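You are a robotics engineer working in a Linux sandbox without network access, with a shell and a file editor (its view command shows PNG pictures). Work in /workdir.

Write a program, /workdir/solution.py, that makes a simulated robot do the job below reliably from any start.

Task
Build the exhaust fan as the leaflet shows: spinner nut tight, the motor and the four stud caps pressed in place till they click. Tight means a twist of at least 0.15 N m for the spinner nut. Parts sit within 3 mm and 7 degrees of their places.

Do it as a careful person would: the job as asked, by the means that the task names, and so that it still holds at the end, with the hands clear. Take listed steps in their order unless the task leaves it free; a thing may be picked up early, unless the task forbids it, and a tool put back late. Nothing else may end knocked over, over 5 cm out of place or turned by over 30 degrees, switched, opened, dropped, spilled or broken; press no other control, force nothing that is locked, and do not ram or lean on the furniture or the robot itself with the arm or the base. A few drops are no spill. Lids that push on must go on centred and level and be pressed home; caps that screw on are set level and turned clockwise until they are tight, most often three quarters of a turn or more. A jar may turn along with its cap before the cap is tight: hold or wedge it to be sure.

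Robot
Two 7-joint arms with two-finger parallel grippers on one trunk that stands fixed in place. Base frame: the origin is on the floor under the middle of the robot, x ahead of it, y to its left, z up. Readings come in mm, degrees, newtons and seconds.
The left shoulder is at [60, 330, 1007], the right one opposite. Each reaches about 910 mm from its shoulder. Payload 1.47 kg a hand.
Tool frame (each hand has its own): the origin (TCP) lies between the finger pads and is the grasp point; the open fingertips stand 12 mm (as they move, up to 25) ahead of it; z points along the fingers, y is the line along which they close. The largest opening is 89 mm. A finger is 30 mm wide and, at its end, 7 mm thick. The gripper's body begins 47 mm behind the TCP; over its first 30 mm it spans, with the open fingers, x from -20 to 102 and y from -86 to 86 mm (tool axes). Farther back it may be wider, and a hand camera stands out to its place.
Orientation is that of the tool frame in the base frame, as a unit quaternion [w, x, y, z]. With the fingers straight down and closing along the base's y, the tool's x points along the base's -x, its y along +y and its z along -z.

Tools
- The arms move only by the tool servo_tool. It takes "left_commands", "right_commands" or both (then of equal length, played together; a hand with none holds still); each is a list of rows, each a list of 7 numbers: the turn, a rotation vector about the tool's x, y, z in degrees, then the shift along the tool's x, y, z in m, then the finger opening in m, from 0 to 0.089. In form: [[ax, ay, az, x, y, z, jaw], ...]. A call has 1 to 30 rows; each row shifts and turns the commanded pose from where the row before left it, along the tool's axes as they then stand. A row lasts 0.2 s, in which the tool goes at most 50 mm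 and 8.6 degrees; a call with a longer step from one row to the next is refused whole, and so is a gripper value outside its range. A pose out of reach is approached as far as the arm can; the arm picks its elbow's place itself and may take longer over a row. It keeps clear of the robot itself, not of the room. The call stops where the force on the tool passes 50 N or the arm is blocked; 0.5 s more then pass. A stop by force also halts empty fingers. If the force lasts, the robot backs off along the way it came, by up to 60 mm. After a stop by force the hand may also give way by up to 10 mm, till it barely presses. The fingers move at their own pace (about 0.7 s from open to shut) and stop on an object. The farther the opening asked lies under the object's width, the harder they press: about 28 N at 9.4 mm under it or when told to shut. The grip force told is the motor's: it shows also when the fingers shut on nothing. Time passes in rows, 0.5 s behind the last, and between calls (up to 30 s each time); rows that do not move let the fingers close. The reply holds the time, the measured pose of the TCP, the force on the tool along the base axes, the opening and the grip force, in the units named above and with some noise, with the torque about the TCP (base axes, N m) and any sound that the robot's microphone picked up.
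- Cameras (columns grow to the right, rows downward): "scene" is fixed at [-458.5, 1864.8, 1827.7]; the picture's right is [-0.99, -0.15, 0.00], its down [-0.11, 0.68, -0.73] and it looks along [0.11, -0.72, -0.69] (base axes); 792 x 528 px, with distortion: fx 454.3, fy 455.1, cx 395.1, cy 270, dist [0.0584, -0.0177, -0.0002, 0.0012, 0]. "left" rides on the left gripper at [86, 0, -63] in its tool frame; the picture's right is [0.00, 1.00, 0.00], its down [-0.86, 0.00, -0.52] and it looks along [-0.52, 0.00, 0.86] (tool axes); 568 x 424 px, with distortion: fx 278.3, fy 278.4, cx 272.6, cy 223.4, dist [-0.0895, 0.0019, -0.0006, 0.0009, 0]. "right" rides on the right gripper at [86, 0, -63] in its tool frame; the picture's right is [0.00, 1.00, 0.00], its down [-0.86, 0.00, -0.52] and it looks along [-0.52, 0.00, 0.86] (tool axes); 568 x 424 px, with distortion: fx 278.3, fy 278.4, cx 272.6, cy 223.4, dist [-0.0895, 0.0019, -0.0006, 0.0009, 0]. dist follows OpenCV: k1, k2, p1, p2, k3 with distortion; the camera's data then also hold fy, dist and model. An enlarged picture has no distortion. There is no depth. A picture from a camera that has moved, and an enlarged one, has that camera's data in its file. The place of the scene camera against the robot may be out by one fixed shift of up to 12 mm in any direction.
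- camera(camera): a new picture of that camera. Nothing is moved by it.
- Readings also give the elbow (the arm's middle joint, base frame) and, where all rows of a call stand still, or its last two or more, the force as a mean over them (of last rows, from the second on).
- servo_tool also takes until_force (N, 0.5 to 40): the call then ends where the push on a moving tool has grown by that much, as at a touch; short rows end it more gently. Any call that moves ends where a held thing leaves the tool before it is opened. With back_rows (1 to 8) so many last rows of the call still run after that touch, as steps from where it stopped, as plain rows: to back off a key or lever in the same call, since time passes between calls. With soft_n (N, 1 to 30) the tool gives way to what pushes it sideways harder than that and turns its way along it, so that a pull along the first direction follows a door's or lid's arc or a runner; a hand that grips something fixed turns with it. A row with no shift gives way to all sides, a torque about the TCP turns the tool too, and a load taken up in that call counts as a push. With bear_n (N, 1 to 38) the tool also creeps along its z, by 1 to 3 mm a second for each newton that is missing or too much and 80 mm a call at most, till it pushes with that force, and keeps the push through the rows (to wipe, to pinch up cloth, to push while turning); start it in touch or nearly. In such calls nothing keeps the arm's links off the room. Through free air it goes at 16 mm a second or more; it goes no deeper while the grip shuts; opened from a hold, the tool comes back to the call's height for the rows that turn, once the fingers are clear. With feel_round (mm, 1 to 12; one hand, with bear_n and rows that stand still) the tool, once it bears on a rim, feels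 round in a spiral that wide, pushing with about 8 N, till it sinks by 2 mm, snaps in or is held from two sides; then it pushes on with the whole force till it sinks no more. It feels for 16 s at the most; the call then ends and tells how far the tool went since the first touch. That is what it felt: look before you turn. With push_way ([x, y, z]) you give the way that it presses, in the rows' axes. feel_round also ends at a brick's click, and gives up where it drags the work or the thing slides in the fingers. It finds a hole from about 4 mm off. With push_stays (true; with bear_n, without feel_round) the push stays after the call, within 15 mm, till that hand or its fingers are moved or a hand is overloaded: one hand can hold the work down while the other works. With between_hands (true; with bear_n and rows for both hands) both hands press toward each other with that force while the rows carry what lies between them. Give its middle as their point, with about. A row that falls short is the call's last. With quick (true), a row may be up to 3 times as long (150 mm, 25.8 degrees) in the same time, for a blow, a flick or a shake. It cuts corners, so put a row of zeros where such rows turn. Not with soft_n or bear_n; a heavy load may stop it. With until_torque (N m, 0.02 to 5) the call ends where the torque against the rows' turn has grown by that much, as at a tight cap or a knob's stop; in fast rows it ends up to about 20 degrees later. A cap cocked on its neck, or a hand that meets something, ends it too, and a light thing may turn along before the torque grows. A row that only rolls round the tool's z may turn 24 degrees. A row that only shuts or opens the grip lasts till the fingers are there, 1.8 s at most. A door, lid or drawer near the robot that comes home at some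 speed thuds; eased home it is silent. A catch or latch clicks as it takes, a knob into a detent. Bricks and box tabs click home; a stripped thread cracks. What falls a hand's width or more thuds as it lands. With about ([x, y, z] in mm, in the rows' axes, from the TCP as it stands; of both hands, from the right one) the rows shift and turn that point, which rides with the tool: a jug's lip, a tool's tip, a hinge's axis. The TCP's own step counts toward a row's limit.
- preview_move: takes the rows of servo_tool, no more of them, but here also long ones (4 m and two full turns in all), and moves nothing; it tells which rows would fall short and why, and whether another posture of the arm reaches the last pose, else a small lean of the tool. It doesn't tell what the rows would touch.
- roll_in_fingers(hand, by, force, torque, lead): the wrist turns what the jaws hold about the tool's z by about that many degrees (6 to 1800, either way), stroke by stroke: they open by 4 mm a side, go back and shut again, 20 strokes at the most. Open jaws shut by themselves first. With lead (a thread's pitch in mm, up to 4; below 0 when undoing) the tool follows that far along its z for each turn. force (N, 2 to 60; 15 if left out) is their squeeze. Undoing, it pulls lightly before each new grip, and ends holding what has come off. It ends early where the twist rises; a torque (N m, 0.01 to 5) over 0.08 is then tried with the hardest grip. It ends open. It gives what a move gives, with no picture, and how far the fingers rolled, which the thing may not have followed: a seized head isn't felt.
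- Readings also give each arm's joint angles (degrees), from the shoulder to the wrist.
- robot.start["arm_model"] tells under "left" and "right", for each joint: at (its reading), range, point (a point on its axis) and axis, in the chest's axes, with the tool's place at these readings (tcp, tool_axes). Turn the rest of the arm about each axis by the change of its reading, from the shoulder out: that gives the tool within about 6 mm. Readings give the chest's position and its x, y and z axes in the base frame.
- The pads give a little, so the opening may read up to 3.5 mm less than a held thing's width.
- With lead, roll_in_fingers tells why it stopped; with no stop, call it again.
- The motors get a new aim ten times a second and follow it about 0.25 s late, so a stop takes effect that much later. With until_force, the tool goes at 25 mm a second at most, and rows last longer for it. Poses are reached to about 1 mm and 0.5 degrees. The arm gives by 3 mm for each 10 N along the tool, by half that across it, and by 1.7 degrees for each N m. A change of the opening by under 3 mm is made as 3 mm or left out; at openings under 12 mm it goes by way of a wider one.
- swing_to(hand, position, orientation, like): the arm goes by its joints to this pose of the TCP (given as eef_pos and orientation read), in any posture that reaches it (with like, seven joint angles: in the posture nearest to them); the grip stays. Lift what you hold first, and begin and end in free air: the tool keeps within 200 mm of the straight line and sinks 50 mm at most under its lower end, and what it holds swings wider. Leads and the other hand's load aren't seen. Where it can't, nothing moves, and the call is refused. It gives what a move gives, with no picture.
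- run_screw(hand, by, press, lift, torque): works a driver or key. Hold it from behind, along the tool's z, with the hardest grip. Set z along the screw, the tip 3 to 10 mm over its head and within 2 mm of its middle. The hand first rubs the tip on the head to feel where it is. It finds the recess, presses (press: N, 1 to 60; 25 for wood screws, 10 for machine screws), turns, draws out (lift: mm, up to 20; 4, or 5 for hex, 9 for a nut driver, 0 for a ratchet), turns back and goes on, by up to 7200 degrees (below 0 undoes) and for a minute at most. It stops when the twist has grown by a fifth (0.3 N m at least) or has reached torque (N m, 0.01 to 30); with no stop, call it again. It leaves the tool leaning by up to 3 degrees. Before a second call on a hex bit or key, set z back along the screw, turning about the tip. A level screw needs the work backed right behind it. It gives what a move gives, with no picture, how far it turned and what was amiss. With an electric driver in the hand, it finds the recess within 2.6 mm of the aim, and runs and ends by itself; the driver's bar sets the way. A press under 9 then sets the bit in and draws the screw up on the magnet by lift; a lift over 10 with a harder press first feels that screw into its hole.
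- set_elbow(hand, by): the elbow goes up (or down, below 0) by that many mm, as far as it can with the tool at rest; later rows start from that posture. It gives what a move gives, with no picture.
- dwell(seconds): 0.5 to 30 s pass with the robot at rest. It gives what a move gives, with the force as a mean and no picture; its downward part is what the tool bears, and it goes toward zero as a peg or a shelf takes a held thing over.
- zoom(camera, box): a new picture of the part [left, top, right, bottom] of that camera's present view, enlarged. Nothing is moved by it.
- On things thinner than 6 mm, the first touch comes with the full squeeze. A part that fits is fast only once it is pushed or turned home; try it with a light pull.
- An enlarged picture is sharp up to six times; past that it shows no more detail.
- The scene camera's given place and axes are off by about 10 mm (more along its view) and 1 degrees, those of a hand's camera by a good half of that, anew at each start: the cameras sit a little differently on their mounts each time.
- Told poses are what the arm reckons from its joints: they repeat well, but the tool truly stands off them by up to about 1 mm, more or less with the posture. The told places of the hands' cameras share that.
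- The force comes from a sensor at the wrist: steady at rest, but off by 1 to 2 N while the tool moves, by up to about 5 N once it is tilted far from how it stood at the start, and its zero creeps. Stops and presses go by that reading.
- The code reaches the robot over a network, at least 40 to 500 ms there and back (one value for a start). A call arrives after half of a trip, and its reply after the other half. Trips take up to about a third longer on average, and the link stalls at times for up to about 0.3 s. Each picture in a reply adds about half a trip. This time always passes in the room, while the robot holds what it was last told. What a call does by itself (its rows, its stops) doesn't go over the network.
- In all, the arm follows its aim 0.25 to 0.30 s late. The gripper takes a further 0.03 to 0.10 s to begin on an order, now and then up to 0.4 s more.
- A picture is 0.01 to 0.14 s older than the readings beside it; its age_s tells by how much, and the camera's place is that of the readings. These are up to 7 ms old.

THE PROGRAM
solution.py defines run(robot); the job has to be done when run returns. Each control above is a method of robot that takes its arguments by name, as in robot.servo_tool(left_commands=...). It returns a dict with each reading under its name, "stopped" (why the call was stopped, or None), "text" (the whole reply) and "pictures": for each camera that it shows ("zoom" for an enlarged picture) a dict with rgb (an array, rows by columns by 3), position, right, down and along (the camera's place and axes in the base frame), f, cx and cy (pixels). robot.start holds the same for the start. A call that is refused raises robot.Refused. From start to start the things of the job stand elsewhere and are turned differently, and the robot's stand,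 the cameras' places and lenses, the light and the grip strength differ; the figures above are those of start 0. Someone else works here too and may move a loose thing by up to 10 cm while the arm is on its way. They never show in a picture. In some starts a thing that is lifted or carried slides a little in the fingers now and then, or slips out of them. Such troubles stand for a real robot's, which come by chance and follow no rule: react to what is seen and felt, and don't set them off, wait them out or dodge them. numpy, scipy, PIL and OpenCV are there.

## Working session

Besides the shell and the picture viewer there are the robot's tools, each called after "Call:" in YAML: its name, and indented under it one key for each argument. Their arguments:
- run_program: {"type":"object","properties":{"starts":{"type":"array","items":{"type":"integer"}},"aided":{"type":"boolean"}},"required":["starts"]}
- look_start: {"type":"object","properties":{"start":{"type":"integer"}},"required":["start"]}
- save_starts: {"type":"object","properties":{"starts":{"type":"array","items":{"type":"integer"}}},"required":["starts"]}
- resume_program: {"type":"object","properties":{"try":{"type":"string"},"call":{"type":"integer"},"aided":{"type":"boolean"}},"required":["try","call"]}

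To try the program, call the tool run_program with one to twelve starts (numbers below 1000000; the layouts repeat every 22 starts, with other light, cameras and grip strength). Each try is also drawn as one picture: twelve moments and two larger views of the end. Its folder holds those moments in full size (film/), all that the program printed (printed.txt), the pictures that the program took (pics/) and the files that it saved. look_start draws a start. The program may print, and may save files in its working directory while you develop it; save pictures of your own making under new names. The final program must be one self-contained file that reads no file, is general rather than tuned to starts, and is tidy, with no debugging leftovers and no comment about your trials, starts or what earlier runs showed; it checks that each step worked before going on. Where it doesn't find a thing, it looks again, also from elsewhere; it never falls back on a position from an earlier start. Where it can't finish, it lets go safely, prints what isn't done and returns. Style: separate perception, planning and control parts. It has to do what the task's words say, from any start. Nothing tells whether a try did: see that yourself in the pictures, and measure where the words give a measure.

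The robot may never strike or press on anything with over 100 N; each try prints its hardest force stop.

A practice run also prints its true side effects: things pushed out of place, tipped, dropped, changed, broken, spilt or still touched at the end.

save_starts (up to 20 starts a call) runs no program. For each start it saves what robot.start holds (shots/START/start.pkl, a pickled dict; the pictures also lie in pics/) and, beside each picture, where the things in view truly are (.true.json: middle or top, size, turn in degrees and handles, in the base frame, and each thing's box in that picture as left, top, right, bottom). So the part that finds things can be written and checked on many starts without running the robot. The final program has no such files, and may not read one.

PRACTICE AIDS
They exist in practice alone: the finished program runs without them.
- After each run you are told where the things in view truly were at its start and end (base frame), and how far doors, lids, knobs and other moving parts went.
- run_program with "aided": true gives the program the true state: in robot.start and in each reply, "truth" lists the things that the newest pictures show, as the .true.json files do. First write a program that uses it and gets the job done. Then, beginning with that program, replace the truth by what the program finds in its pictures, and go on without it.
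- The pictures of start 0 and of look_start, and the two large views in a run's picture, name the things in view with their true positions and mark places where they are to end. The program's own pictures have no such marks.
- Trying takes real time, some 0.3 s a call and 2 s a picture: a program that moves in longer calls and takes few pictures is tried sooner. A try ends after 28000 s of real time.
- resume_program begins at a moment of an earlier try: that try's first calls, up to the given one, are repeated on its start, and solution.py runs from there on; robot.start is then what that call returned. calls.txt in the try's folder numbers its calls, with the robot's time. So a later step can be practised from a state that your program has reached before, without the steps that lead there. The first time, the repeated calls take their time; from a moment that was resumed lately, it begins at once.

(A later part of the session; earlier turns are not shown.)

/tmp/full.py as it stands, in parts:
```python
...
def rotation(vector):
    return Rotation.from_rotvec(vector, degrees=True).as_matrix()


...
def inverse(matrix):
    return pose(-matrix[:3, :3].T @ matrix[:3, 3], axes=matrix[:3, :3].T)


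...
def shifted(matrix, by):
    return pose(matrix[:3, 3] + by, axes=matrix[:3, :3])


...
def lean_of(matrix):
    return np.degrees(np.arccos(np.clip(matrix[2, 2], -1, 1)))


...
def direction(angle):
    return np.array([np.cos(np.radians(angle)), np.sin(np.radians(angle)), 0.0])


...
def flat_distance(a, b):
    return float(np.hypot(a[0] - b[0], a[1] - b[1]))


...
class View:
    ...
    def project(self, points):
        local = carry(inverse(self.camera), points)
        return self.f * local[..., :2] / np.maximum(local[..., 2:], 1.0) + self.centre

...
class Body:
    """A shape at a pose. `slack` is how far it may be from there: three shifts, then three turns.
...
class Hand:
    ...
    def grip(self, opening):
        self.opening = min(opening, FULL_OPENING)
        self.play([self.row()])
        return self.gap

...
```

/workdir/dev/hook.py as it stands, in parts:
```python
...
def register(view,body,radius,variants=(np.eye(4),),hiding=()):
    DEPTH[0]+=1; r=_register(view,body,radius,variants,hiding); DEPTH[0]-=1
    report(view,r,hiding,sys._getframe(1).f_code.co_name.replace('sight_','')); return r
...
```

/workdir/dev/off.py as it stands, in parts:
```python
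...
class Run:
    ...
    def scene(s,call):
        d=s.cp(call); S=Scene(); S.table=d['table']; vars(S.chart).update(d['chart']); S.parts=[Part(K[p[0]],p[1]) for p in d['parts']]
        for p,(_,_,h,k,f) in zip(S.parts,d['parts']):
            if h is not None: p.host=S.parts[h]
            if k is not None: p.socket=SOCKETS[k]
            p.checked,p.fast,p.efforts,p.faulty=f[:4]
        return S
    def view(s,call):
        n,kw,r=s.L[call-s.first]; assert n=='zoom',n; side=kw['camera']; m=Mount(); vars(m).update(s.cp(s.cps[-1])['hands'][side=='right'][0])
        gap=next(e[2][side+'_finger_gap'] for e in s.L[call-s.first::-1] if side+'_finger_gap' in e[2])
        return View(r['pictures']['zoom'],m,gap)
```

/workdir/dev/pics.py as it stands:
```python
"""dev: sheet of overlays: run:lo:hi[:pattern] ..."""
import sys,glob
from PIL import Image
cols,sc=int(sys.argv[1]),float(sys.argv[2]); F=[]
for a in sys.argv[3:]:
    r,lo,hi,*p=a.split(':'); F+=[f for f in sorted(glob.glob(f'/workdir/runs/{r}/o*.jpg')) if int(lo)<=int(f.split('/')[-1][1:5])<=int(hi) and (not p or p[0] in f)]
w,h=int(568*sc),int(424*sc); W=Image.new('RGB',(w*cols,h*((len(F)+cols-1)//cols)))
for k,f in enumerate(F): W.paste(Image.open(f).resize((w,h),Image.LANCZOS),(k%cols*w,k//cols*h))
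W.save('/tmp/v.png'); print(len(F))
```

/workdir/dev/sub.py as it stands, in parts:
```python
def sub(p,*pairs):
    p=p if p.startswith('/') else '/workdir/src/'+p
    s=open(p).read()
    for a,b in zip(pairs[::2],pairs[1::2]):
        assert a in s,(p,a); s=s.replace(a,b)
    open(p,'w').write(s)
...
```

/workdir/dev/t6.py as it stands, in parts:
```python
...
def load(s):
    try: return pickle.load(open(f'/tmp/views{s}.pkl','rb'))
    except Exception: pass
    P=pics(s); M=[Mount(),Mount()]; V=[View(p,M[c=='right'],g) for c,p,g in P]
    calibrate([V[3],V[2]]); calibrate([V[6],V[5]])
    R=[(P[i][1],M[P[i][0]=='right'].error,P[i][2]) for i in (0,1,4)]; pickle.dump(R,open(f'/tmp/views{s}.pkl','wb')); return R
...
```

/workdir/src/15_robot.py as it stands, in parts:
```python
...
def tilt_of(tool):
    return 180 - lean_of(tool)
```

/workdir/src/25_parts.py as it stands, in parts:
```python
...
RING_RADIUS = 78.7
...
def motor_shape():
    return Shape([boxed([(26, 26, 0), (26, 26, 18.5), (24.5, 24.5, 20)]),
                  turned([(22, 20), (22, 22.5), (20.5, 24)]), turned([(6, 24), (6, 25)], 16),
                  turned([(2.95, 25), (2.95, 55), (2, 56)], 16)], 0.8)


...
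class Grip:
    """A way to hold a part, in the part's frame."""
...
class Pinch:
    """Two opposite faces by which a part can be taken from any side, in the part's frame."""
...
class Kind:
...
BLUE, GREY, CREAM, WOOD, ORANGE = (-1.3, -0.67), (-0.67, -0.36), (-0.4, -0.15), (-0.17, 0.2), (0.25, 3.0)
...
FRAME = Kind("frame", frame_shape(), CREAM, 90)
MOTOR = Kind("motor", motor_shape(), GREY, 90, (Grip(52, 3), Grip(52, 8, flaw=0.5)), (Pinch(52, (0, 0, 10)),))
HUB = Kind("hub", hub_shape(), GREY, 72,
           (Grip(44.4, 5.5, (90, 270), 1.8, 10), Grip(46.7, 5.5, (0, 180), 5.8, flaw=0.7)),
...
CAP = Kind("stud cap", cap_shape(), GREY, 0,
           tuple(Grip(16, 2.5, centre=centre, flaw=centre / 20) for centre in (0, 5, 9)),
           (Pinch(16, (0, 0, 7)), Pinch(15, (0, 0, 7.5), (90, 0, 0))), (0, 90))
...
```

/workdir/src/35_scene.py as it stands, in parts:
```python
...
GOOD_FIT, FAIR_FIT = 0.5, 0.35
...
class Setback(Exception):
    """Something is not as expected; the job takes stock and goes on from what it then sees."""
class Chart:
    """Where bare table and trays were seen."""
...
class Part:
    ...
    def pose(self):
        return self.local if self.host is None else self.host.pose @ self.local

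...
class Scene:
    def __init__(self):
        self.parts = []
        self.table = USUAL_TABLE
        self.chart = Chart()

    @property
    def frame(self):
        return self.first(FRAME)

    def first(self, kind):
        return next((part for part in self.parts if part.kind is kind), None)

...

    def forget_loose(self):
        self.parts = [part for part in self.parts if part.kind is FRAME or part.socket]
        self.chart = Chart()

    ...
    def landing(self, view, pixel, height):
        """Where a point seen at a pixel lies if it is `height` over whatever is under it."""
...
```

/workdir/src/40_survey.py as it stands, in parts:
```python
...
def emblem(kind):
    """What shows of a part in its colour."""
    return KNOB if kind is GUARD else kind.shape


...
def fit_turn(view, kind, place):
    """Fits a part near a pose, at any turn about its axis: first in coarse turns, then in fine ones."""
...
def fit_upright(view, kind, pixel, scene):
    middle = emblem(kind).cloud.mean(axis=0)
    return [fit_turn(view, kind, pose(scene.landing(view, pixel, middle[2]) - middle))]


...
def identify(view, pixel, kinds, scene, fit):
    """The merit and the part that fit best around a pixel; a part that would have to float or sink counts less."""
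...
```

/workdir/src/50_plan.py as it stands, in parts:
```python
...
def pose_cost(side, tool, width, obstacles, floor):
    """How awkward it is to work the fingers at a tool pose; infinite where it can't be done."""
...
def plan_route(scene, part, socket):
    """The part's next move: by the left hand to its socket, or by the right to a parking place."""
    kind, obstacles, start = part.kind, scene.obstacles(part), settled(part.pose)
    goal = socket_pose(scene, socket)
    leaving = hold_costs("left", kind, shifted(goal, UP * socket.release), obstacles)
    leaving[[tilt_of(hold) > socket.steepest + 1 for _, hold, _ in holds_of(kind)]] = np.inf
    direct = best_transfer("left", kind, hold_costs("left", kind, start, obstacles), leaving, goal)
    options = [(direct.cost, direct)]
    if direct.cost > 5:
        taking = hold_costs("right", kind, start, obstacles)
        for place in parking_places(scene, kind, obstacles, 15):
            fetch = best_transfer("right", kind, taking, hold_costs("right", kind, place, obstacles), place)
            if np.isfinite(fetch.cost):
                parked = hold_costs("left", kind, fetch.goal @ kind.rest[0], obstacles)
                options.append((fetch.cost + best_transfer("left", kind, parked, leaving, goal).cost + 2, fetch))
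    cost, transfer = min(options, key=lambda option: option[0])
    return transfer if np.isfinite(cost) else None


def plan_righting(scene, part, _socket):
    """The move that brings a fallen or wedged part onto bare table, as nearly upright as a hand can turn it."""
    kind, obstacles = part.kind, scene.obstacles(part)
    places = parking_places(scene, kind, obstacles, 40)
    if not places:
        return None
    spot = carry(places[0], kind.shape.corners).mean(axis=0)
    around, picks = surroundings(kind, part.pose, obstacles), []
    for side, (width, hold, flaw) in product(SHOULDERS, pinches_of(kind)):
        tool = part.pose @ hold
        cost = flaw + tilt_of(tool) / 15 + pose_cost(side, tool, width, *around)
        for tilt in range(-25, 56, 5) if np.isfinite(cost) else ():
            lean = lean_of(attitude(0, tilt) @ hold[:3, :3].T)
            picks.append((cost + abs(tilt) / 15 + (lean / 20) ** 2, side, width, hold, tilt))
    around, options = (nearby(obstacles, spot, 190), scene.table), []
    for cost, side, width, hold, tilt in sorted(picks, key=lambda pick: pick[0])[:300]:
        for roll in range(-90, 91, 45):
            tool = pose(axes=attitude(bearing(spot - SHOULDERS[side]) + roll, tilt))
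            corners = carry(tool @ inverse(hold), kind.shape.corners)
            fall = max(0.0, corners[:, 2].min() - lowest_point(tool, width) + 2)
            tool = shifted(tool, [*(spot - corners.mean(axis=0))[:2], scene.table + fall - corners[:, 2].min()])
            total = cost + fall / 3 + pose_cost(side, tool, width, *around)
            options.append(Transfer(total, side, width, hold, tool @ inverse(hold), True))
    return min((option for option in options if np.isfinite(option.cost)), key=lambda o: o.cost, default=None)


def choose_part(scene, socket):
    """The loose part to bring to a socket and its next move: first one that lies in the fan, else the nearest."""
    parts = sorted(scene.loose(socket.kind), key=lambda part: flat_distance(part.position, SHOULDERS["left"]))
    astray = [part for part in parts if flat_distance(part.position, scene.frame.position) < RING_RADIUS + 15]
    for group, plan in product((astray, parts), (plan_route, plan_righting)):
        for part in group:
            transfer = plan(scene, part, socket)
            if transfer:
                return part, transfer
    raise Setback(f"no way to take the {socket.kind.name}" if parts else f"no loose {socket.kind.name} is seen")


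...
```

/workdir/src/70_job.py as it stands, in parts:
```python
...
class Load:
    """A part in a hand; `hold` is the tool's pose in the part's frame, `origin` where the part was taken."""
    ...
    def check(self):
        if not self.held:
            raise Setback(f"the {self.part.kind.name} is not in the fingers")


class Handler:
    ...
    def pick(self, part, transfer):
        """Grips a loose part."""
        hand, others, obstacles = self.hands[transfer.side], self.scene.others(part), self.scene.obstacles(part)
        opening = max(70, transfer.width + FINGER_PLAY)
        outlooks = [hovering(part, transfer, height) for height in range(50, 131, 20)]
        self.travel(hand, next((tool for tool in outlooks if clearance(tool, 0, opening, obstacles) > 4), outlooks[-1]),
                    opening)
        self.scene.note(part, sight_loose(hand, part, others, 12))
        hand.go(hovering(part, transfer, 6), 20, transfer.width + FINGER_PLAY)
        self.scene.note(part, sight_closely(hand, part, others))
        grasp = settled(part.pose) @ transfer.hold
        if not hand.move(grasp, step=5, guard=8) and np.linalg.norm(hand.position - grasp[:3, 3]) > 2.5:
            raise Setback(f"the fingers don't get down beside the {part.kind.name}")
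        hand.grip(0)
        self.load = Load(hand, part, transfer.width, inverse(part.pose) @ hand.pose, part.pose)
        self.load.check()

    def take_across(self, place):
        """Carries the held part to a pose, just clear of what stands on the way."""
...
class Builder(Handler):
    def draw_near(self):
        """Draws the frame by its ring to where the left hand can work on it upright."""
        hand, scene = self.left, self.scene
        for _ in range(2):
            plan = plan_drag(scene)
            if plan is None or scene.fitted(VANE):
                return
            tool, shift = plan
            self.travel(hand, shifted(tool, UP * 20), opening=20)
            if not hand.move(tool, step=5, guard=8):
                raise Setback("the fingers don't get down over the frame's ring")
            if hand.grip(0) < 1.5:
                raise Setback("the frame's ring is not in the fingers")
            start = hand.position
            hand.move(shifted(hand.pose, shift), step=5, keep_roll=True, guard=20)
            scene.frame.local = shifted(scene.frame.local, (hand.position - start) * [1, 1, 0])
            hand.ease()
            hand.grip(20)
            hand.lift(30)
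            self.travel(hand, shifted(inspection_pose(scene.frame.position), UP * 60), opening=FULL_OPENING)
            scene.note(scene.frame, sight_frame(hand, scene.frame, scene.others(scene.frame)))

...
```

```bash
cd /workdir; python dev/pics.py 3 0.8 031_start1:114:145 031_start1:190:190 031_start1:241:241; grep -n "MERIT.*motor" runs/031_start1/log.txt; sed -n '/^  7[3-9]/p;/^  80/p' runs/031_start1/log.txt | cut -c1-160
```

```text
10
39:       MERIT 0.79 upright motor [800. -92. 746.] lean 2 1s
90:       MERIT 0.35 upright motor [676. 117. 742.] lean 1 1s
102:       MERIT 0.06 upright motor [632.  40. 767.] lean 1 1s
104:       MERIT 0.03 upright motor [649.  38. 768.] lean 1 0s
105:       MERIT 0.56 tumbled motor [680. 121. 751.] lean 12 6s
106:       MERIT 0.20 tumbled motor [670. 187. 819.] lean 90 5s
107:       MERIT 0.18 tumbled motor [641.  45. 794.] lean 140 7s
108:       MERIT 0.19 tumbled motor [642.  29. 817.] lean 145 6s
113:       MERIT 0.62 upright motor [676. 121. 746.] lean 3 0s
114:       MERIT 0.06 upright motor [794. 171. 768.] lean 0 0s
115:       MERIT 0.02 upright motor [803. 147. 785.] lean 1 0s
117:       MERIT 0.65 upright motor [675. 121. 747.] lean 1 0s
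118:       MERIT 0.06 upright motor [639. 175. 767.] lean 2 1s
119:       MERIT 0.04 upright motor [790. 149. 767.] lean 1 0s
120:       MERIT 0.91 tumbled motor [679. 120. 751.] lean 12 6s
121:       MERIT 0.90 tumbled motor [679. 120. 751.] lean 12 6s
122:       MERIT 0.21 tumbled motor [770. 150. 801.] lean 74 5s
123:       MERIT 0.37 tumbled motor [632. 166. 795.] lean 100 6s
124:       MERIT 0.15 tumbled motor [794. 121. 814.] lean 117 5s
125:       MERIT 0.16 tumbled motor [798. 123. 807.] lean 117 5s
164:       MERIT 0.07 upright motor [685. 181. 776.] lean 1 1s
177:       MERIT 0.02 upright motor [643.  36. 767.] lean 1 1s
179:       MERIT 0.02 upright motor [642.  37. 767.] lean 0 1s
180:       MERIT 0.17 tumbled motor [672. 226. 831.] lean 147 5s
181:       MERIT 0.17 tumbled motor [634.  40. 812.] lean 155 6s
182:       MERIT 0.24 tumbled motor [625.  22. 788.] lean 56 6s
187:       MERIT 0.68 upright motor [660. 125. 744.] lean 2 0s
220:       MERIT 0.02 upright motor [644.  35. 767.] lean 1 1s
222:       MERIT 0.02 upright motor [643.  36. 767.] lean 1 1s
223:       MERIT 0.22 tumbled motor [699. 157. 777.] lean 57 5s
224:       MERIT 0.19 tumbled motor [628.  49. 794.] lean 139 7s
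225:       MERIT 0.16 tumbled motor [634.  40. 812.] lean 154 6s
230:       MERIT 0.64 upright motor [662. 126. 745.] lean 3 0s
231:       MERIT 0.07 upright motor [783. 170. 768.] lean 2 0s
232:       MERIT 0.03 upright motor [799. 153. 767.] lean 0 0s
234:       MERIT 0.68 upright motor [660. 125. 744.] lean 2 0s
  74   91.3 l servo11 {'until_force': 8} [548.5, 9.0, 772.3] h0.5 t5.0 F [-0.2, 0.1, 0.1] M [-0.02, -0.03, -0.01] g 64.1 
  75   93.1 l servo 1  [548.6, 9.4, 772.6] h0.5 t5.0 F [-0.7, 0.4, 0.7] M [-0.01, 0.06, -0.04] g 52.0 
  76   95.2 l servo 7  [548.4, 9.2, 836.7] h0.5 t5.0 F [-0.2, -0.1, -3.3] M [0.01, -0.02, -0.01] g 52.0 
  77   97.9 l servo10  [687.9, 121.0, 837.5] h-11.0 t4.7 F [-0.1, 0.2, -0.1] M [-0.04, -0.02, -0.01] g 56.3 
  78   99.6 l servo 1  [687.4, 121.0, 837.4] h-11.0 t4.7 F [0.0, 0.1, -0.2] M [-0.01, -0.01, 0.0] g 0.0 
  79  100.7 l servo 2  [686.8, 120.2, 881.2] h-11.0 t4.6 F [0.7, 0.6, -0.8] M [-0.11, 0.12, -0.01] g 0.0 
  80  102.7 l servo 7  [660.6, 357.1, 961.7] h0.2 t20.3 F [0.1, 0.3, 0.0] M [-0.07, -0.01, -0.04] g 0.0 
```

View /tmp/v.png

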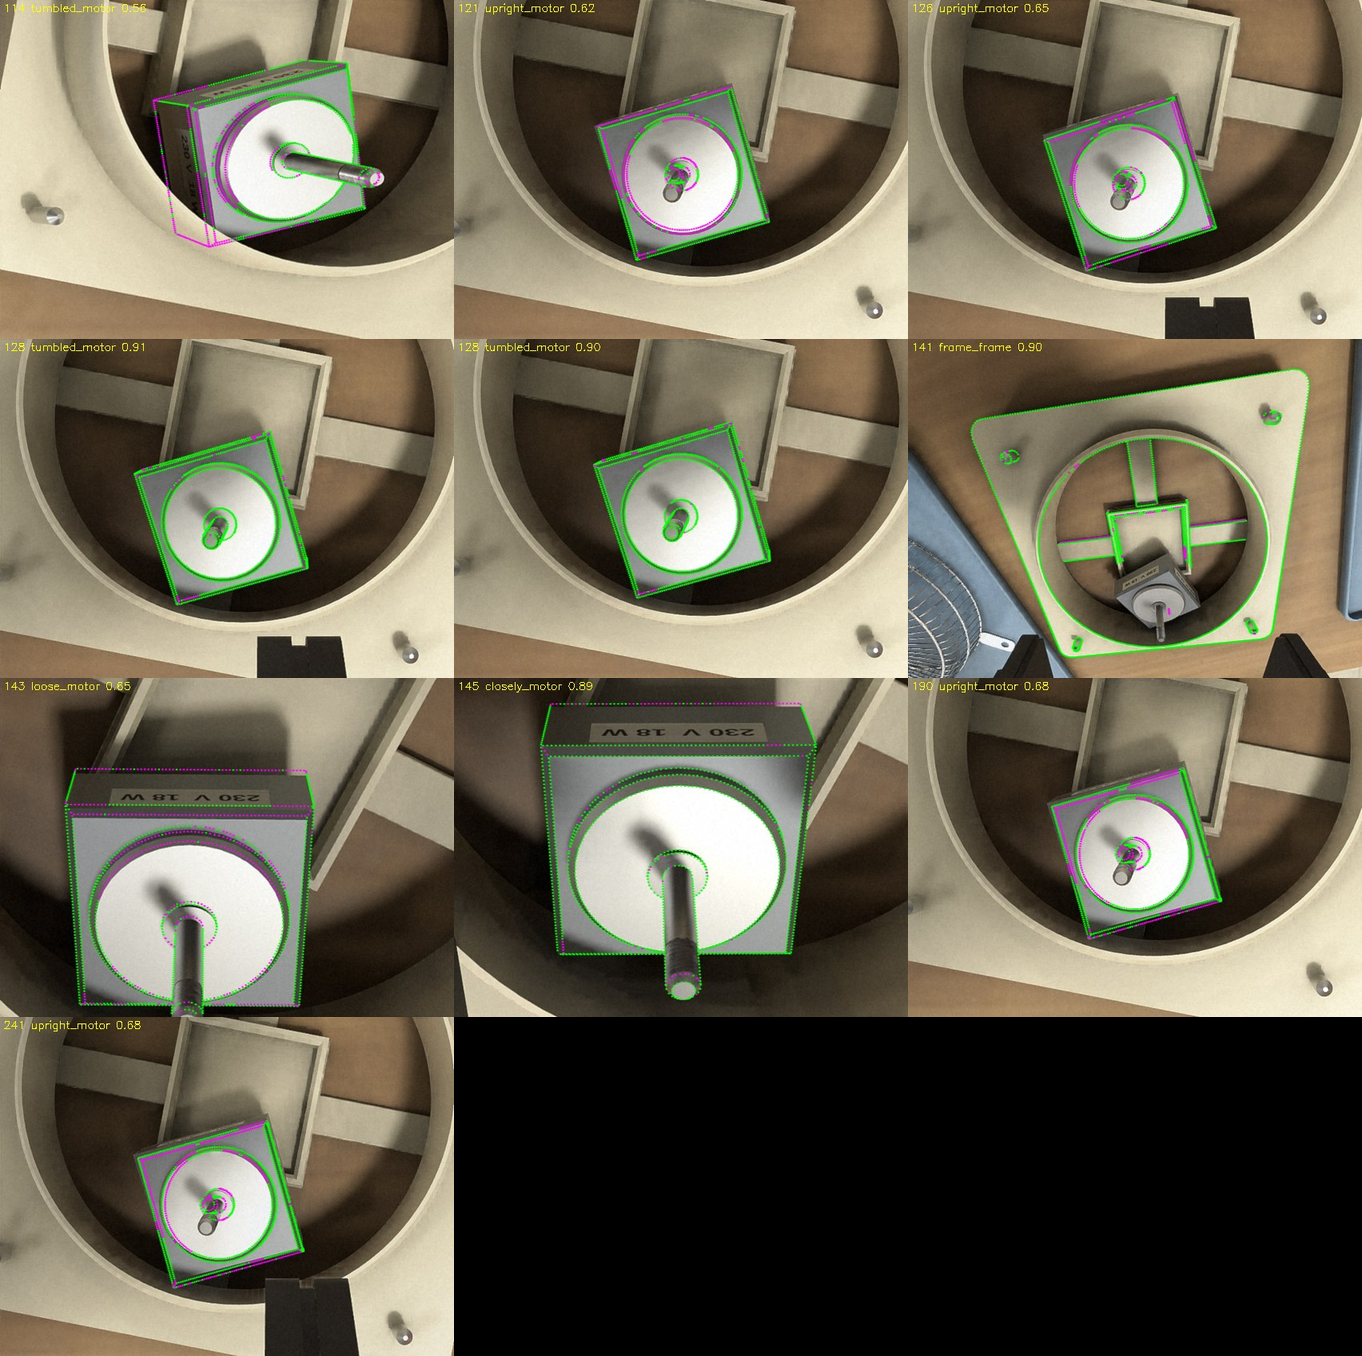

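```bash
cd /workdir/dev; cat sub.py; cat lib.py; cat t_.py; cat dd.py
```

```text
def sub(p,*pairs):
    p=p if p.startswith('/') else '/workdir/src/'+p
    s=open(p).read()
    for a,b in zip(pairs[::2],pairs[1::2]):
        assert a in s,(p,a); s=s.replace(a,b)
    open(p,'w').write(s)
def between(p,a,b,new):
    p=p if p.startswith('/') else '/workdir/src/'+p
    s=open(p).read(); i=s.index(a); j=s.index(b,i+1) if b else len(s)
    open(p,'w').write(s[:i]+new+s[j:])
"""dev: loads the src pieces into one namespace, with recording and drawing helpers"""
import glob,pickle,sys,os,time,json
from PIL import Image
SRC=''.join(open(f).read() for f in sorted(glob.glob('/workdir/src/*.py')))
open('/tmp/built_%d.py'%os.getuid(),'w').write(SRC)
exec(compile(SRC,'/tmp/built_%d.py'%os.getuid(),'exec'))
def overlay(view,bodies,hiding=(),k=2,label=None):
    im=cv2.resize(view.rgb,None,fx=k,fy=k,interpolation=cv2.INTER_CUBIC).copy()
    for b in bodies:
        o=Outline(view,b,[x for x in (*bodies,*hiding) if x is not b])
        if len(o.index)==0: continue
        off,cl=o.match(2.5)
        for p,a,c in zip(o.pixels,off,cl):
            col=(0,255,0) if abs(a)<1.5 and c>.4 else (255,0,255)
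            cv2.circle(im,(int(((p[0]+.5)*k-.5)*16),int(((p[1]+.5)*k-.5)*16)),9*k,col,-1,cv2.LINE_AA,4)
    if label: cv2.putText(im,label,(4,14*k),0,.45*k,(255,255,0),k)
    return im
def sheet(ims,cols,out='/tmp/v.png',scale=1):
    h=max(i.shape[0] for i in ims);w=max(i.shape[1] for i in ims)
    W=np.zeros((h*((len(ims)+cols-1)//cols),w*cols,3),np.uint8)
    for k,i in enumerate(ims): W[k//cols*h:k//cols*h+i.shape[0],k%cols*w:k%cols*w+i.shape[1]]=i
    if scale!=1: W=cv2.resize(W,None,fx=scale,fy=scale,interpolation=cv2.INTER_AREA)
    Image.fromarray(W).save(out)
class Recorder:
    def __init__(s,robot):
        s._r=robot; s.start=robot.start; s.Refused=robot.Refused; s.log=[('start',{},dict(robot.start))]
    def __getattr__(s,name):
        f=getattr(s._r,name)
        def call(**kw):
            r=f(**kw); s.log.append((name,kw,dict(r))); return r
        return call
    def save(s): pickle.dump(s.log,open('rec.pkl','wb'))
def fmt(T): return f'{T[:3,3].round(2).tolist()} rv{rotation_vector(T).round(1).tolist()}'
def show(h,tag=''):
    r=h.reply; s=h.side
    extra=[l for l in r['text'].split('\n') if not (l.startswith(('left_','right_','clock','chest','left j','right j')))]
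    print(f'{tag:10s}',r['clock'],s[0],h.position.round(1).tolist(),'h%.1f'%heading_of(h.pose),'t%.1f'%(180-lean_of(h.pose)),'F',r[s+'_wrist_force'],'M',r[s+'_moment'],'gap',h.gap,r[s+'_grip_force'],' | '.join(dict.fromkeys(extra))[:330])
from dd import *
ims=[]
for i,(name,R,d,k,S,c) in enumerate(drops()):
    if i%2!=int(sys.argv[1]): continue
    w=R.view(d['wide']); P=[(a,p) for a,p in unexplained(w,k.colour,S,400) if may_be(k,a)]
    px=w.project(c); dist,a,p=min([(np.linalg.norm(w.project(p)-px)/w.scale_at(c),a,p) for a,p in P]+[(999,0,c)],key=lambda e:e[0])
    if dist>20: p=c
    v=R.view(d['close']); out=[]
    for fit in (fit_upright,fit_tumbled):
        m,part=identify(v,v.project(p),[k],S,fit); mid=carry(part.pose,(k.shape.corners.min(0)+k.shape.corners.max(0))/2)
        out.append('%.2f lean %3.0f %s'%(m,lean_of(part.pose),(mid-c).round(0)))
        if m>SURE_STANDING: break
    txt=''
    if m>LIKELY:
        S.parts.append(part); sock=next((s for s in SOCKETS if s.kind is k and not S.occupant(s)),next(s for s in SOCKETS if s.kind is k)); t=time.time()
        for h in (MOTOR,HUB):
            pass
        tr=(plan_route(S,part,sock) if S.first(sock.host) else None) or plan_righting(S,part,sock)
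        txt='NO WAY' if not tr else '%s w%.0f cost %.1f tilt %.0f'%(tr.side,tr.width,tr.cost,tilt_of(part.pose@tr.hold))+(' -> lean %.0f tilt %.0f at %s fall %.0f'%(lean_of(tr.goal),tilt_of(tr.goal@tr.hold),tr.goal[:2,3].round(0),carry(tr.goal,k.shape.corners)[:,2].min()-S.table) if tr.righting else '')+' %.0fs'%(time.time()-t)
    print(name,d['close'],k.name[-4:],d['truth']['tilt'],'patch %.0f'%dist,' | '.join(out),txt,flush=True)
"""dev: the drop data"""
from off import *
BYNAME={k.name:k for k in K}
def drops(pattern='028_*'):
    for f in sorted(glob.glob(f'/workdir/runs/{pattern}/drops.pkl')):
        R=Run(f.split('/')[-2])
        for d in pickle.load(open(f,'rb')):
            yield f.split('/')[-2].replace('start',''),R,d,BYNAME[d['kind']],R.scene(d['cp']),np.array(d['truth']['centre'])
```

```bash
cd /workdir/dev; cat evid.py; cat off.py; python - <<'E'
from sub import *
sub('40_survey.py','''    middle = emblem(kind).cloud.mean(axis=0)
    return [fit_turn(view, kind, pose(scene.landing(view, pixel, middle[2]) - middle))]
''','''    """The fit of a standing part around a pixel, or of a slightly leaning one where that is clearly better."""
    middle = emblem(kind).cloud.mean(axis=0)
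    body = fit_turn(view, kind, pose(scene.landing(view, pixel, middle[2]) - middle))
    if kind is CAP or body.support < FAIR_FIT:
        return [body]
    leans = [pose(axes=rotation(direction(heading) * 10)) for heading in range(0, 360, 45)]
    leaning = register(view, Body(kind.shape, body.pose, (15, 15, 8, 15, 15, 15)), 6, leans)
    return [leaning if leaning.support > body.support + 0.1 else body]
''')
sub('25_parts.py','''MOTOR = Kind("motor", motor_shape(), GREY, 90, (Grip(52, 3), Grip(52, 8, flaw=0.5)), (Pinch(52, (0, 0, 10)),))''',
'''MOTOR = Kind("motor", motor_shape(), GREY, 90, (Grip(52, 3), Grip(52, 8, flaw=0.5)),
             (Pinch(52, (0, 0, 10)), Pinch(6, (0, 0, 38)), Pinch(6, (0, 0, 38), (0, 0, 45))))''')
sub('70_job.py','''            scene.frame.local = shifted(scene.frame.local, (hand.position - start) * [1, 1, 0])
''','''            for part in [part for part in scene.parts if part.host is None and scene.in_ring(part)]:
                part.local = shifted(part.local, (hand.position - start) * [1, 1, 0])
''','''> 2.5:
            raise Setback(f"the fingers don't get down beside the {part.kind.name}")
        hand.grip(0)
        self.load = Load(hand, part, transfer.width, inverse(part.pose) @ hand.pose, part.pose)
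        self.load.check()
''','''> 2.5:
            self.scene.misses.append(grasp)
            raise Setback(f"the fingers don't get down beside the {part.kind.name}")
        hand.grip(0)
        self.load = Load(hand, part, transfer.width, inverse(part.pose) @ hand.pose, part.pose)
        if not self.load.held:
            self.scene.misses.append(grasp)
        self.load.check()
''')
sub('35_scene.py','''        self.chart = Chart()

    @property
    def frame(self):''','''        self.chart = Chart()
        self.misses = []            # tool poses at which a grasp has failed

    @property
    def frame(self):''','''    def forget_loose(self):''','''    def in_ring(self, part):
        return flat_distance(part.position, self.frame.position) < RING_RADIUS + 15

    def misses_at(self, tool):
        """How often a grasp has failed near a tool pose."""
        return sum(np.linalg.norm(tool[:3, 3] - miss[:3, 3]) < 8 and np.trace(tool[:3, :3].T @ miss[:3, :3]) > 2.95
                   for miss in self.misses)

    def forget_loose(self):''')
sub('50_plan.py','''    return transfer if np.isfinite(cost) else None
''','''    return transfer if np.isfinite(cost) and scene.misses_at(start @ transfer.hold) < 2 else None
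''','''flaw + tilt_of(tool) / 15 + pose_cost(side, tool, width, *around)''','''flaw + tilt_of(tool) / 15 + pose_cost(side, tool, width, *around) + 5 * scene.misses_at(tool)''',
'''    astray = [part for part in parts if flat_distance(part.position, scene.frame.position) < RING_RADIUS + 15]
''','''    astray = [part for part in parts if scene.in_ring(part)]
''')
E
python lint.py; bash /tmp/mk.sh
```

```text
"""dev: identify on stored calls, against the truth"""
from off import *
D=pickle.load(open(sys.argv[1]+'.ev','rb')); R=None; from collections import defaultdict; G=defaultdict(list)
for d,truth,t,rows in D:
    if R is None or not R.dir.endswith(d['run']): R=Run(d['run'])
    v=R.view(d['call']); S=Scene(); S.table=d['table']; S.chart.trays=d['trays']; S.parts=[Part(K[k],p) for k,p in d['parts'] if K[k] is FRAME]
    m,p=identify(v,d['pixel'],[K[k] for k in d['kinds']],S,fit_upright)
    G[(truth,p.kind.name)].append((round(m,2),d['run'][9:],d['call'],round(lean_of(p.pose))))
    if not truth and len(sys.argv)>2:
        for k in d['kinds']:
            m,p=identify(v,d['pixel'],[K[k]],S,fit_tumbled); G[('junk tumbled',p.kind.name)].append((round(m,2),d['run'][9:],d['call'],round(lean_of(p.pose))))
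for k,v in G.items(): print(k,len(v),[(float(a),b,c,e) for a,b,c,e in sorted(v,reverse=k[0]!=k[1])[:4]],'max lean',max(e[3] or 0 for e in v))
"""dev: offline access to a run"""
import os,sys; sys.path.insert(0,'/workdir/dev')
from lib import *
np.set_printoptions(suppress=True,linewidth=200,precision=2)
K=[FRAME,HUB,VANE,GUARD,MOTOR,NUT,CAP]
class Run:
    def __init__(s,name):
        s.dir=glob.glob(f'/workdir/runs/{name}*')[0]; s.L=pickle.load(open(s.dir+'/rec.pkl','rb'))
        s.cps=sorted(int(f.split('_')[-1][:-4]) for f in glob.glob(s.dir+'/cp_*.pkl'))
        first=[l for l in open(s.dir+'/log.txt') if l[:4].strip().isdigit()][0]; n=next(i for i,e in enumerate(s.L) if i and e[0]!='zoom'); s.first=int(first[:4])-n
    def cp(s,call): return pickle.load(open(f'{s.dir}/cp_{call}.pkl','rb'))
    def scene(s,call):
        d=s.cp(call); S=Scene(); S.table=d['table']; vars(S.chart).update(d['chart']); S.parts=[Part(K[p[0]],p[1]) for p in d['parts']]
        for p,(_,_,h,k,f) in zip(S.parts,d['parts']):
            if h is not None: p.host=S.parts[h]
            if k is not None: p.socket=SOCKETS[k]
            p.checked,p.fast,p.efforts,p.faulty=f[:4]
        return S
    def view(s,call):
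        n,kw,r=s.L[call-s.first]; assert n=='zoom',n; side=kw['camera']; m=Mount(); vars(m).update(s.cp(s.cps[-1])['hands'][side=='right'][0])
        gap=next(e[2][side+'_finger_gap'] for e in s.L[call-s.first::-1] if side+'_finger_gap' in e[2])
        return View(r['pictures']['zoom'],m,gap)
undefined []
unused []
unused attrs set()
2027 /tmp/full.py
```

```bash
cd /workdir/dev; ls /tmp/id_*; (timeout 560 python evid.py /tmp/id_a.pkl > /tmp/a.txt 2>&1 &) ; cat > t2_.py <<'E'
from off import *
R=Run('031_start1')
for call,cp in ((121,129),(126,129),(190,193),(241,242)):
    S=R.scene(cp); old=S.first(MOTOR); S.parts.remove(old); v=R.view(call); t=time.time()
    m,p=identify(v,v.project(old.middle),[MOTOR],S,fit_upright); print(call,round(m,2),p.position,lean_of(p.pose),time.time()-t)
    S.parts.append(p); t=time.time()
    for plan in (plan_route,plan_righting):
        tr=plan(S,p,SOCKETS[0]); print('  ',tr and (tr.side,tr.width,round(tr.cost,1),round(tilt_of(p.pose@tr.hold)),round(lean_of(tr.goal))),round(time.time()-t))
E
python t2_.py; timeout 500 python evid.py /tmp/id_b.pkl; cat /tmp/a.txt
```

```text
/tmp/id_a.pkl
/tmp/id_a.pkl.ev
/tmp/id_b.pkl
/tmp/id_b.pkl.ev
121 0.9 [679.01 120.42 750.97] 11.716927418746307 1.7645163536071777
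   None 0
   ('left', 6, np.float64(1.4), 12, 0) 3
126 0.91 [678.98 120.45 750.91] 11.715718288405498 1.9313068389892578
   None 0
   ('left', 6, np.float64(1.4), 12, 0) 3
190 0.92 [664.87 124.87 750.16] 10.80967695382553 1.346205472946167
   None 0
   ('left', 6, np.float64(1.3), 11, 0) 2
241 0.93 [664.68 124.88 750.61] 11.109896354509559 4.548544883728027
   None 1
   ('left', 6, np.float64(1.3), 11, 0) 3
('guard', 'guard') 8 [(0.87, '7', 26, 0), (0.88, '5', 25, 0), (0.89, '8', 25, 0), (0.9, '6', 25, 0)] max lean 0
(None, 'hub') 5 [(0.1, '8', 36, 1), (0.07, '7', 42, 2), (0.07, '7', 28, 1), (0.06, '5', 33, 1)] max lean 2
('stud cap', 'stud cap') 16 [(0.82, '6', 32, 0), (0.83, '6', 33, 0), (0.88, '5', 28, 0), (0.88, '5', 29, 0)] max lean 1
('vane', 'vane') 23 [(0.85, '6', 49, 2), (0.86, '5', 42, 2), (0.87, '6', 46, 2), (0.9, '5', 41, 2)] max lean 3
('motor', 'motor') 4 [(0.71, '7', 56, 0), (0.72, '6', 50, 0), (0.74, '5', 45, 1), (0.74, '9', 51, 0)] max lean 1
('hub', 'hub') 5 [(0.76, '8', 49, 0), (0.76, '9', 52, 0), (0.77, '6', 51, 0), (0.8, '7', 57, 0)] max lean 0
(None, 'spinner nut') 10 [(0.28, '9', 38, 1), (0.28, '9', 27, 1), (0.21, '9', 37, 1), (0.2, '9', 26, 0)] max lean 3
('spinner nut', 'spinner nut') 4 [(0.83, '7', 58, 0), (0.85, '5', 48, 0), (0.89, '9', 53, 0), (0.91, '6', 52, 0)] max lean 0
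('frame', 'spinner nut') 2 [(0.25, '6', 26, 2), (0.23, '6', 38, 2)] max lean 2
(None, 'stud cap') 20 [(0.56, '7', 32, 3), (0.54, '8', 27, 1), (0.54, '7', 29, 7), (0.47, '7', 31, 1)] max lean 7
(None, 'motor') 1 [(0.1, '7', 44, 0)] max lean 0
('vane', 'guard') 9 [(0.24, '8', 69, 2), (0.23, '7', 61, 2), (0.23, '7', 55, 2), (0.2, '7', 81, 2)] max lean 2
(None, 'guard') 4 [(0.23, '8', 72, 1), (0.05, '7', 68, 2), (0.04, '7', 71, 2), (0.01, '8', 87, 1)] max lean 2
('frame', 'motor') 1 [(0.34, '8', 26, 2)] max lean 2
('motor', 'spinner nut') 1 [(0.41, '8', 48, 4)] max lean 4
('guard', 'guard') 6 [(0.85, '2', 25, 0), (0.86, '3', 26, 0), (0.87, '0', 25, 0), (0.87, '4', 26, 0)] max lean 0
(None, 'spinner nut') 10 [(0.32, '1', 35, 1), (0.3, '1', 27, 3), (0.21, '0', 34, 1), (0.19, '10', 46, 0)] max lean 3
(None, 'stud cap') 1 [(0.27, '1', 28, 1)] max lean 1
('stud cap', 'stud cap') 24 [(0.83, '2', 30, 0), (0.84, '3', 31, 0), (0.85, '0', 30, 0), (0.86, '3', 30, 0)] max lean 1
('vane', 'vane') 30 [(0.86, '2', 42, 3), (0.88, '4', 45, 3), (0.89, '0', 42, 2), (0.89, '4', 42, 2)] max lean 3
('motor', 'motor') 6 [(0.72, '2', 45, 0), (0.73, '4', 46, 0), (0.75, '0', 47, 1), (0.75, '3', 48, 0)] max lean 1
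('hub', 'hub') 6 [(0.74, '4', 47, 0), (0.79, '3', 49, 0), (0.8, '0', 48, 0), (0.8, '2', 46, 1)] max lean 1
('spinner nut', 'spinner nut') 6 [(0.82, '2', 47, 0), (0.85, '1', 49, 0), (0.86, '3', 50, 0), (0.89, '10', 48, 0)] max lean 0
(None, 'motor') 2 [(0.17, '3', 35, 1), (0.09, '0', 33, 0)] max lean 1
(None, 'hub') 3 [(0.08, '10', 33, 1), (0.08, '0', 46, 0), (0.06, '10', 26, 1)] max lean 1
('frame', 'spinner nut') 2 [(0.26, '4', 34, 2), (0.26, '4', 27, 2)] max lean 2
```

Call:
run_program:
  starts: [1,2]

```text
start 1: the program ran to its end; ended at 614 s after 377 calls; force stops 0; side effects: ex hub on the floor; picture: runs/032_start1/film.png
truly, at the start (base frame, mm): exhaust fan frame middle [717.0, 116.0, 762.0], turned -101.0 degrees; blade hub middle [799.0, -199.0, 755.0], turned -91.0 degrees; orange fan vane middle [608.0, -101.0, 753.0], turned -91.0 degrees; orange fan vane middle [607.0, -201.0, 753.0], turned -91.0 degrees; orange fan vane middle [670.0, -102.0, 753.0], turned -91.0 degrees; orange fan vane middle [669.0, -202.0, 753.0], turned -91.0 degrees; orange fan vane middle [732.0, -102.0, 753.0], turned -91.0 degrees; wire guard middle [722.0, 375.0, 776.0], turned -90.0 degrees; square motor middle [800.0, -93.0, 772.0], turned -91.0 degrees; spinner nut middle [731.0, -199.0, 753.0], turned -91.0 degrees; stud cap middle [590.0, 450.0, 751.0], turned -90.0 degrees; stud cap middle [590.0, 400.0, 751.0], turned -90.0 degrees; stud cap middle [590.0, 350.0, 751.0], turned -90.0 degrees; stud cap middle [590.0, 300.0, 751.0], turned -90.0 degrees
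truly, at the end (base frame, mm): exhaust fan frame middle [704.0, 119.0, 762.0], turned -101.0 degrees; blade hub middle [362.0, 72.0, 11.0], turned -99.0 degrees; orange fan vane middle [608.0, -101.0, 753.0], turned -91.0 degrees; orange fan vane middle [607.0, -201.0, 753.0], turned -91.0 degrees; orange fan vane middle [670.0, -102.0, 753.0], turned -91.0 degrees; orange fan vane middle [669.0, -202.0, 753.0], turned -91.0 degrees; orange fan vane middle [732.0, -102.0, 753.0], turned -91.0 degrees; wire guard middle [722.0, 375.0, 776.0], turned -90.0 degrees; square motor middle [704.0, 119.0, 772.0], turned 169.0 degrees; spinner nut middle [731.0, -199.0, 753.0], turned -91.0 degrees; stud cap middle [590.0, 450.0, 751.0], turned -90.0 degrees; stud cap middle [590.0, 400.0, 751.0], turned -90.0 degrees; stud cap middle [590.0, 350.0, 751.0], turned -90.0 degrees; stud cap middle [590.0, 300.0, 751.0], turned -90.0 degrees; guard tray middle [690.0, 375.0, 746.0], turned -90.0 degrees; vane tray middle [707.0, -151.0, 747.0], turned -91.0 degrees
Looking again: the left hand did not get there: the held thing left the tool.
Looking again: the left hand did not get there: the held thing left the tool.
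Looking again: no loose hub is seen.
not done: ['hub', 'vane 1', 'vane 2', 'vane 3', 'vane 4', 'vane 5', 'spinner nut', 'guard', 'stud cap 1', 'stud cap 2', 'stud cap 3', 'stud cap 4']

start 2: the program ran to its end; ended at 1094 s after 726 calls; force stops 0; side effects: none; picture: runs/032_start2/film.png
truly, at the start (base frame, mm): exhaust fan frame middle [740.0, 67.0, 762.0], turned -82.0 degrees; blade hub middle [777.0, -252.0, 755.0], turned -93.0 degrees; orange fan vane middle [591.0, -145.0, 753.0], turned -93.0 degrees; orange fan vane middle [585.0, -245.0, 753.0], turned -93.0 degrees; orange fan vane middle [653.0, -148.0, 753.0], turned -93.0 degrees; orange fan vane middle [647.0, -248.0, 753.0], turned -93.0 degrees; orange fan vane middle [715.0, -152.0, 753.0], turned -93.0 degrees; wire guard middle [736.0, 326.0, 776.0], turned -88.0 degrees; square motor middle [783.0, -146.0, 772.0], turned -93.0 degrees; spinner nut middle [709.0, -248.0, 753.0], turned -93.0 degrees; stud cap middle [602.0, 397.0, 751.0], turned -88.0 degrees; stud cap middle [603.0, 347.0, 751.0], turned -88.0 degrees; stud cap middle [605.0, 297.0, 751.0], turned -88.0 degrees; stud cap middle [606.0, 247.0, 751.0], turned -88.0 degrees; guard tray middle [704.0, 325.0, 746.0], turned -88.0 degrees
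truly, at the end (base frame, mm): exhaust fan frame middle [704.0, 80.0, 762.0], turned -82.0 degrees; blade hub middle [704.0, 80.0, 780.0], turned -161.0 degrees; orange fan vane middle [706.0, 37.0, 781.0], turned -86.0 degrees; orange fan vane middle [745.0, 67.0, 780.0], turned -17.0 degrees; orange fan vane middle [587.0, 38.0, 747.0], turned -99.0 degrees; orange fan vane middle [661.0, 51.0, 768.0], turned -59.0 degrees; orange fan vane middle [729.0, 115.0, 781.0], turned 54.0 degrees; wire guard middle [736.0, 326.0, 776.0], turned -88.0 degrees; square motor middle [704.0, 80.0, 772.0], turned -82.0 degrees; spinner nut middle [707.0, -248.0, 753.0], turned -93.0 degrees; stud cap middle [602.0, 397.0, 751.0], turned -88.0 degrees; stud cap middle [603.0, 347.0, 751.0], turned -88.0 degrees; stud cap middle [605.0, 297.0, 751.0], turned -88.0 degrees; stud cap middle [606.0, 247.0, 751.0], turned -88.0 degrees; guard tray middle [704.0, 325.0, 746.0], turned -88.0 degrees; vane tray middle [685.0, -199.0, 747.0], turned -93.0 degrees
Looking again: the left hand did not get there: the held thing left the tool.
Looking again: the right hand did not get there: the held thing left the tool.
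Looking again: the left hand did not get there: the held thing left the tool.
Looking again: the left hand did not get there: the held thing left the tool.
Looking again: the right hand did not get there: the held thing left the tool.
Looking again: the left hand did not get there: the held thing left the tool.
Looking again: no way to take the vane.
not done: ['vane 4', 'vane 5', 'spinner nut', 'guard', 'stud cap 1', 'stud cap 2', 'stud cap 3', 'stud cap 4']
```

```bash
cd /workdir; python dev/st.py 032; grep -n "DROP\|PICK\|SURVEYED" runs/032_start1/log.txt runs/032_start2/log.txt | cut -c1-170; python dev/pics.py 3 0.8 032_start2:640:730:tumbled
```

```text
032_start1 
  | survey@18 
  | motor@53 R L DROP  
  | survey@99 
  | motor@145 L ok 1.3 [snap 25] 0.4 | hub@178 R L [thud] DROP  
  | survey@208 missing ['hub'] trays 2 | hub@290 <<290 no loose hub is seen>> 
  | survey@294 missing ['hub'] trays 2 | hub@375 <<375 no loose hub is seen>> GAVEUP
   low: fit_upri.guard@24:0.58 fit_upri.motor@24:0.43 fit_upri.motor@33:0.42 fit_upri.motor@40:0.6 fit_upri.hub@40:0.36 fit_upri.nut@40:0.44 fit_upri.guard@105:0.56 fit_upri.guard@214:0.57 fit_upri.guard@300:0.58 9
032_start2 
  | survey@17 
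  | motor@51 R L DROP  
  | survey@93 
  | motor@131 L ok 0.9 [snap 25] -0.3 | hub@167 R DROP  
  | survey@181 | hub@217 L ok -0.7 
  | vane1@243 L DROP  
  | survey@256 
  | vane1@292 R(21) L(21) ok 0.3 | vane2@330 R L(21) DROP  
  | survey@362 
  | vane1@397 0.4 | vane2@403 R L(21) MISS MISS ok 0.4 | vane3@466 R DROP  
  | survey@480 
  | vane1@535 0.1 | vane2@541 0.4 | vane3@546 L(21) ok 0.2 | vane4@570 R L(21) DROP  
  | survey@602 
  | vane1@646 0.2 | vane2@650 0.2 | vane3@655 0.1 | vane4@660 <<660 no way to take the vane>> 
  | survey@665 
  | vane1@710 0.1 | vane2@714 0.2 | vane3@719 0.0 | vane4@724 <<724 no way to take the vane>> GAVEUP
   low: fit_upri.guard@24:0.61 fit_upri.guard@100:0.59 fit_upri.guard@188:0.59 fit_upri.guard@262:0.59 fit_upri.guard@369:0.58 fit_upri.vane@386:0.58 fit_upri.vane@394:0.57 held.vane@414:0.52 fit_upri.guard@487:0.59 fit_upri.vane@504:0.46 fit_upri.vane@510:0.44 fit_upri.guard@609:0.58 fit_upri.vane@626:0.57 fit_upri.vane@638:0.55 22
runs/032_start1/log.txt:57:SURVEYED table 741.1 missing [] trays 2
runs/032_start1/log.txt:73:PICK right motor [799. -92. 745.] lean 1 cost 1.8 tilt 25 width 52 
runs/032_start1/log.txt:90:PICK left motor [544.   9. 740.] lean 0 cost 2.0 tilt 0 width 52 
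runs/032_start1/log.txt:105:DROP motor left [675. 121. 834.]
runs/032_start1/log.txt:160:SURVEYED table 741.2 missing [] trays 2
runs/032_start1/log.txt:163:PICK left motor [700. 100. 752.] lean 0 cost 2.1 tilt 0 width 52 
runs/032_start1/log.txt:203:PICK right hub [ 798. -197.  745.] lean 0 cost 1.7 tilt 15 width 47 
runs/032_start1/log.txt:220:PICK left hub [532.  -4. 740.] lean 0 cost 0.1 tilt 0 width 44 
runs/032_start1/log.txt:233:DROP hub left [633.  91. 851.]
runs/032_start1/log.txt:318:SURVEYED table 741.2 missing ['hub'] trays 2
runs/032_start1/log.txt:404:SURVEYED table 741.1 missing ['hub'] trays 2
runs/032_start2/log.txt:51:SURVEYED table 740.5 missing [] trays 2
runs/032_start2/log.txt:66:PICK right motor [ 780. -144.  745.] lean 0 cost 1.1 tilt 15 width 52 
runs/032_start2/log.txt:82:PICK left motor [529.  -0. 740.] lean 0 cost 2.3 tilt 0 width 52 
runs/032_start2/log.txt:95:DROP motor left [528.  -3. 835.]
runs/032_start2/log.txt:141:SURVEYED table 740.3 missing [] trays 2
runs/032_start2/log.txt:144:PICK left motor [528.   2. 741.] lean 1 cost 2.3 tilt 1 width 52 
runs/032_start2/log.txt:187:PICK right hub [ 774. -249.  744.] lean 1 cost 0.7 tilt 10 width 44 
runs/032_start2/log.txt:199:DROP hub right [565.   9. 830.]
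runs/032_start2/log.txt:242:SURVEYED table 740.4 missing [] trays 2
runs/032_start2/log.txt:245:PICK left hub [574. -18. 740.] lean 1 cost 0.4 tilt 4 width 44 
runs/032_start2/log.txt:277:PICK left vane [ 590. -119.  745.] lean 3 cost 4.9 tilt 3 width 11 
runs/032_start2/log.txt:288:DROP vane left [ 589. -113.  829.]
runs/032_start2/log.txt:330:SURVEYED table 740.5 missing [] trays 2
runs/032_start2/log.txt:333:PICK right vane [ 602. -115.  748.] lean 21 cost 1.9 tilt 21 width 11 
runs/032_start2/log.txt:347:PICK left vane [525.  22. 743.] lean 21 cost 4.7 tilt 21 width 11 
runs/032_start2/log.txt:378:PICK right vane [ 651. -123.  745.] lean 3 cost 1.0 tilt 3 width 11 
runs/032_start2/log.txt:395:PICK left vane [525.  22. 743.] lean 21 cost 4.8 tilt 21 width 11 
runs/032_start2/log.txt:409:DROP vane left [634.  71. 859.]
runs/032_start2/log.txt:451:SURVEYED table 740.4 missing [] trays 2
runs/032_start2/log.txt:464:PICK right vane [ 583. -219.  745.] lean 3 cost 1.1 tilt 3 width 11 
runs/032_start2/log.txt:481:PICK left vane [528.  -1. 743.] lean 21 cost 4.8 tilt 21 width 11 
runs/032_start2/log.txt:536:PICK right vane [ 712. -126.  745.] lean 3 cost 1.0 tilt 3 width 11 
runs/032_start2/log.txt:548:DROP vane right [582. -29. 828.]
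runs/032_start2/log.txt:610:SURVEYED table 740.8 missing [] trays 2
runs/032_start2/log.txt:632:PICK left vane [610. -38. 744.] lean 21 cost 5.8 tilt 21 width 11 
runs/032_start2/log.txt:662:PICK right vane [ 644. -223.  745.] lean 4 cost 0.9 tilt 4 width 11 
runs/032_start2/log.txt:680:PICK left vane [539.  80. 744.] lean 21 cost 4.0 tilt 21 width 11 
runs/032_start2/log.txt:693:DROP vane left [663.  67. 859.]
runs/032_start2/log.txt:742:SURVEYED table 740.3 missing [] trays 2
runs/032_start2/log.txt:826:SURVEYED table 740.5 missing [] trays 2
10
```

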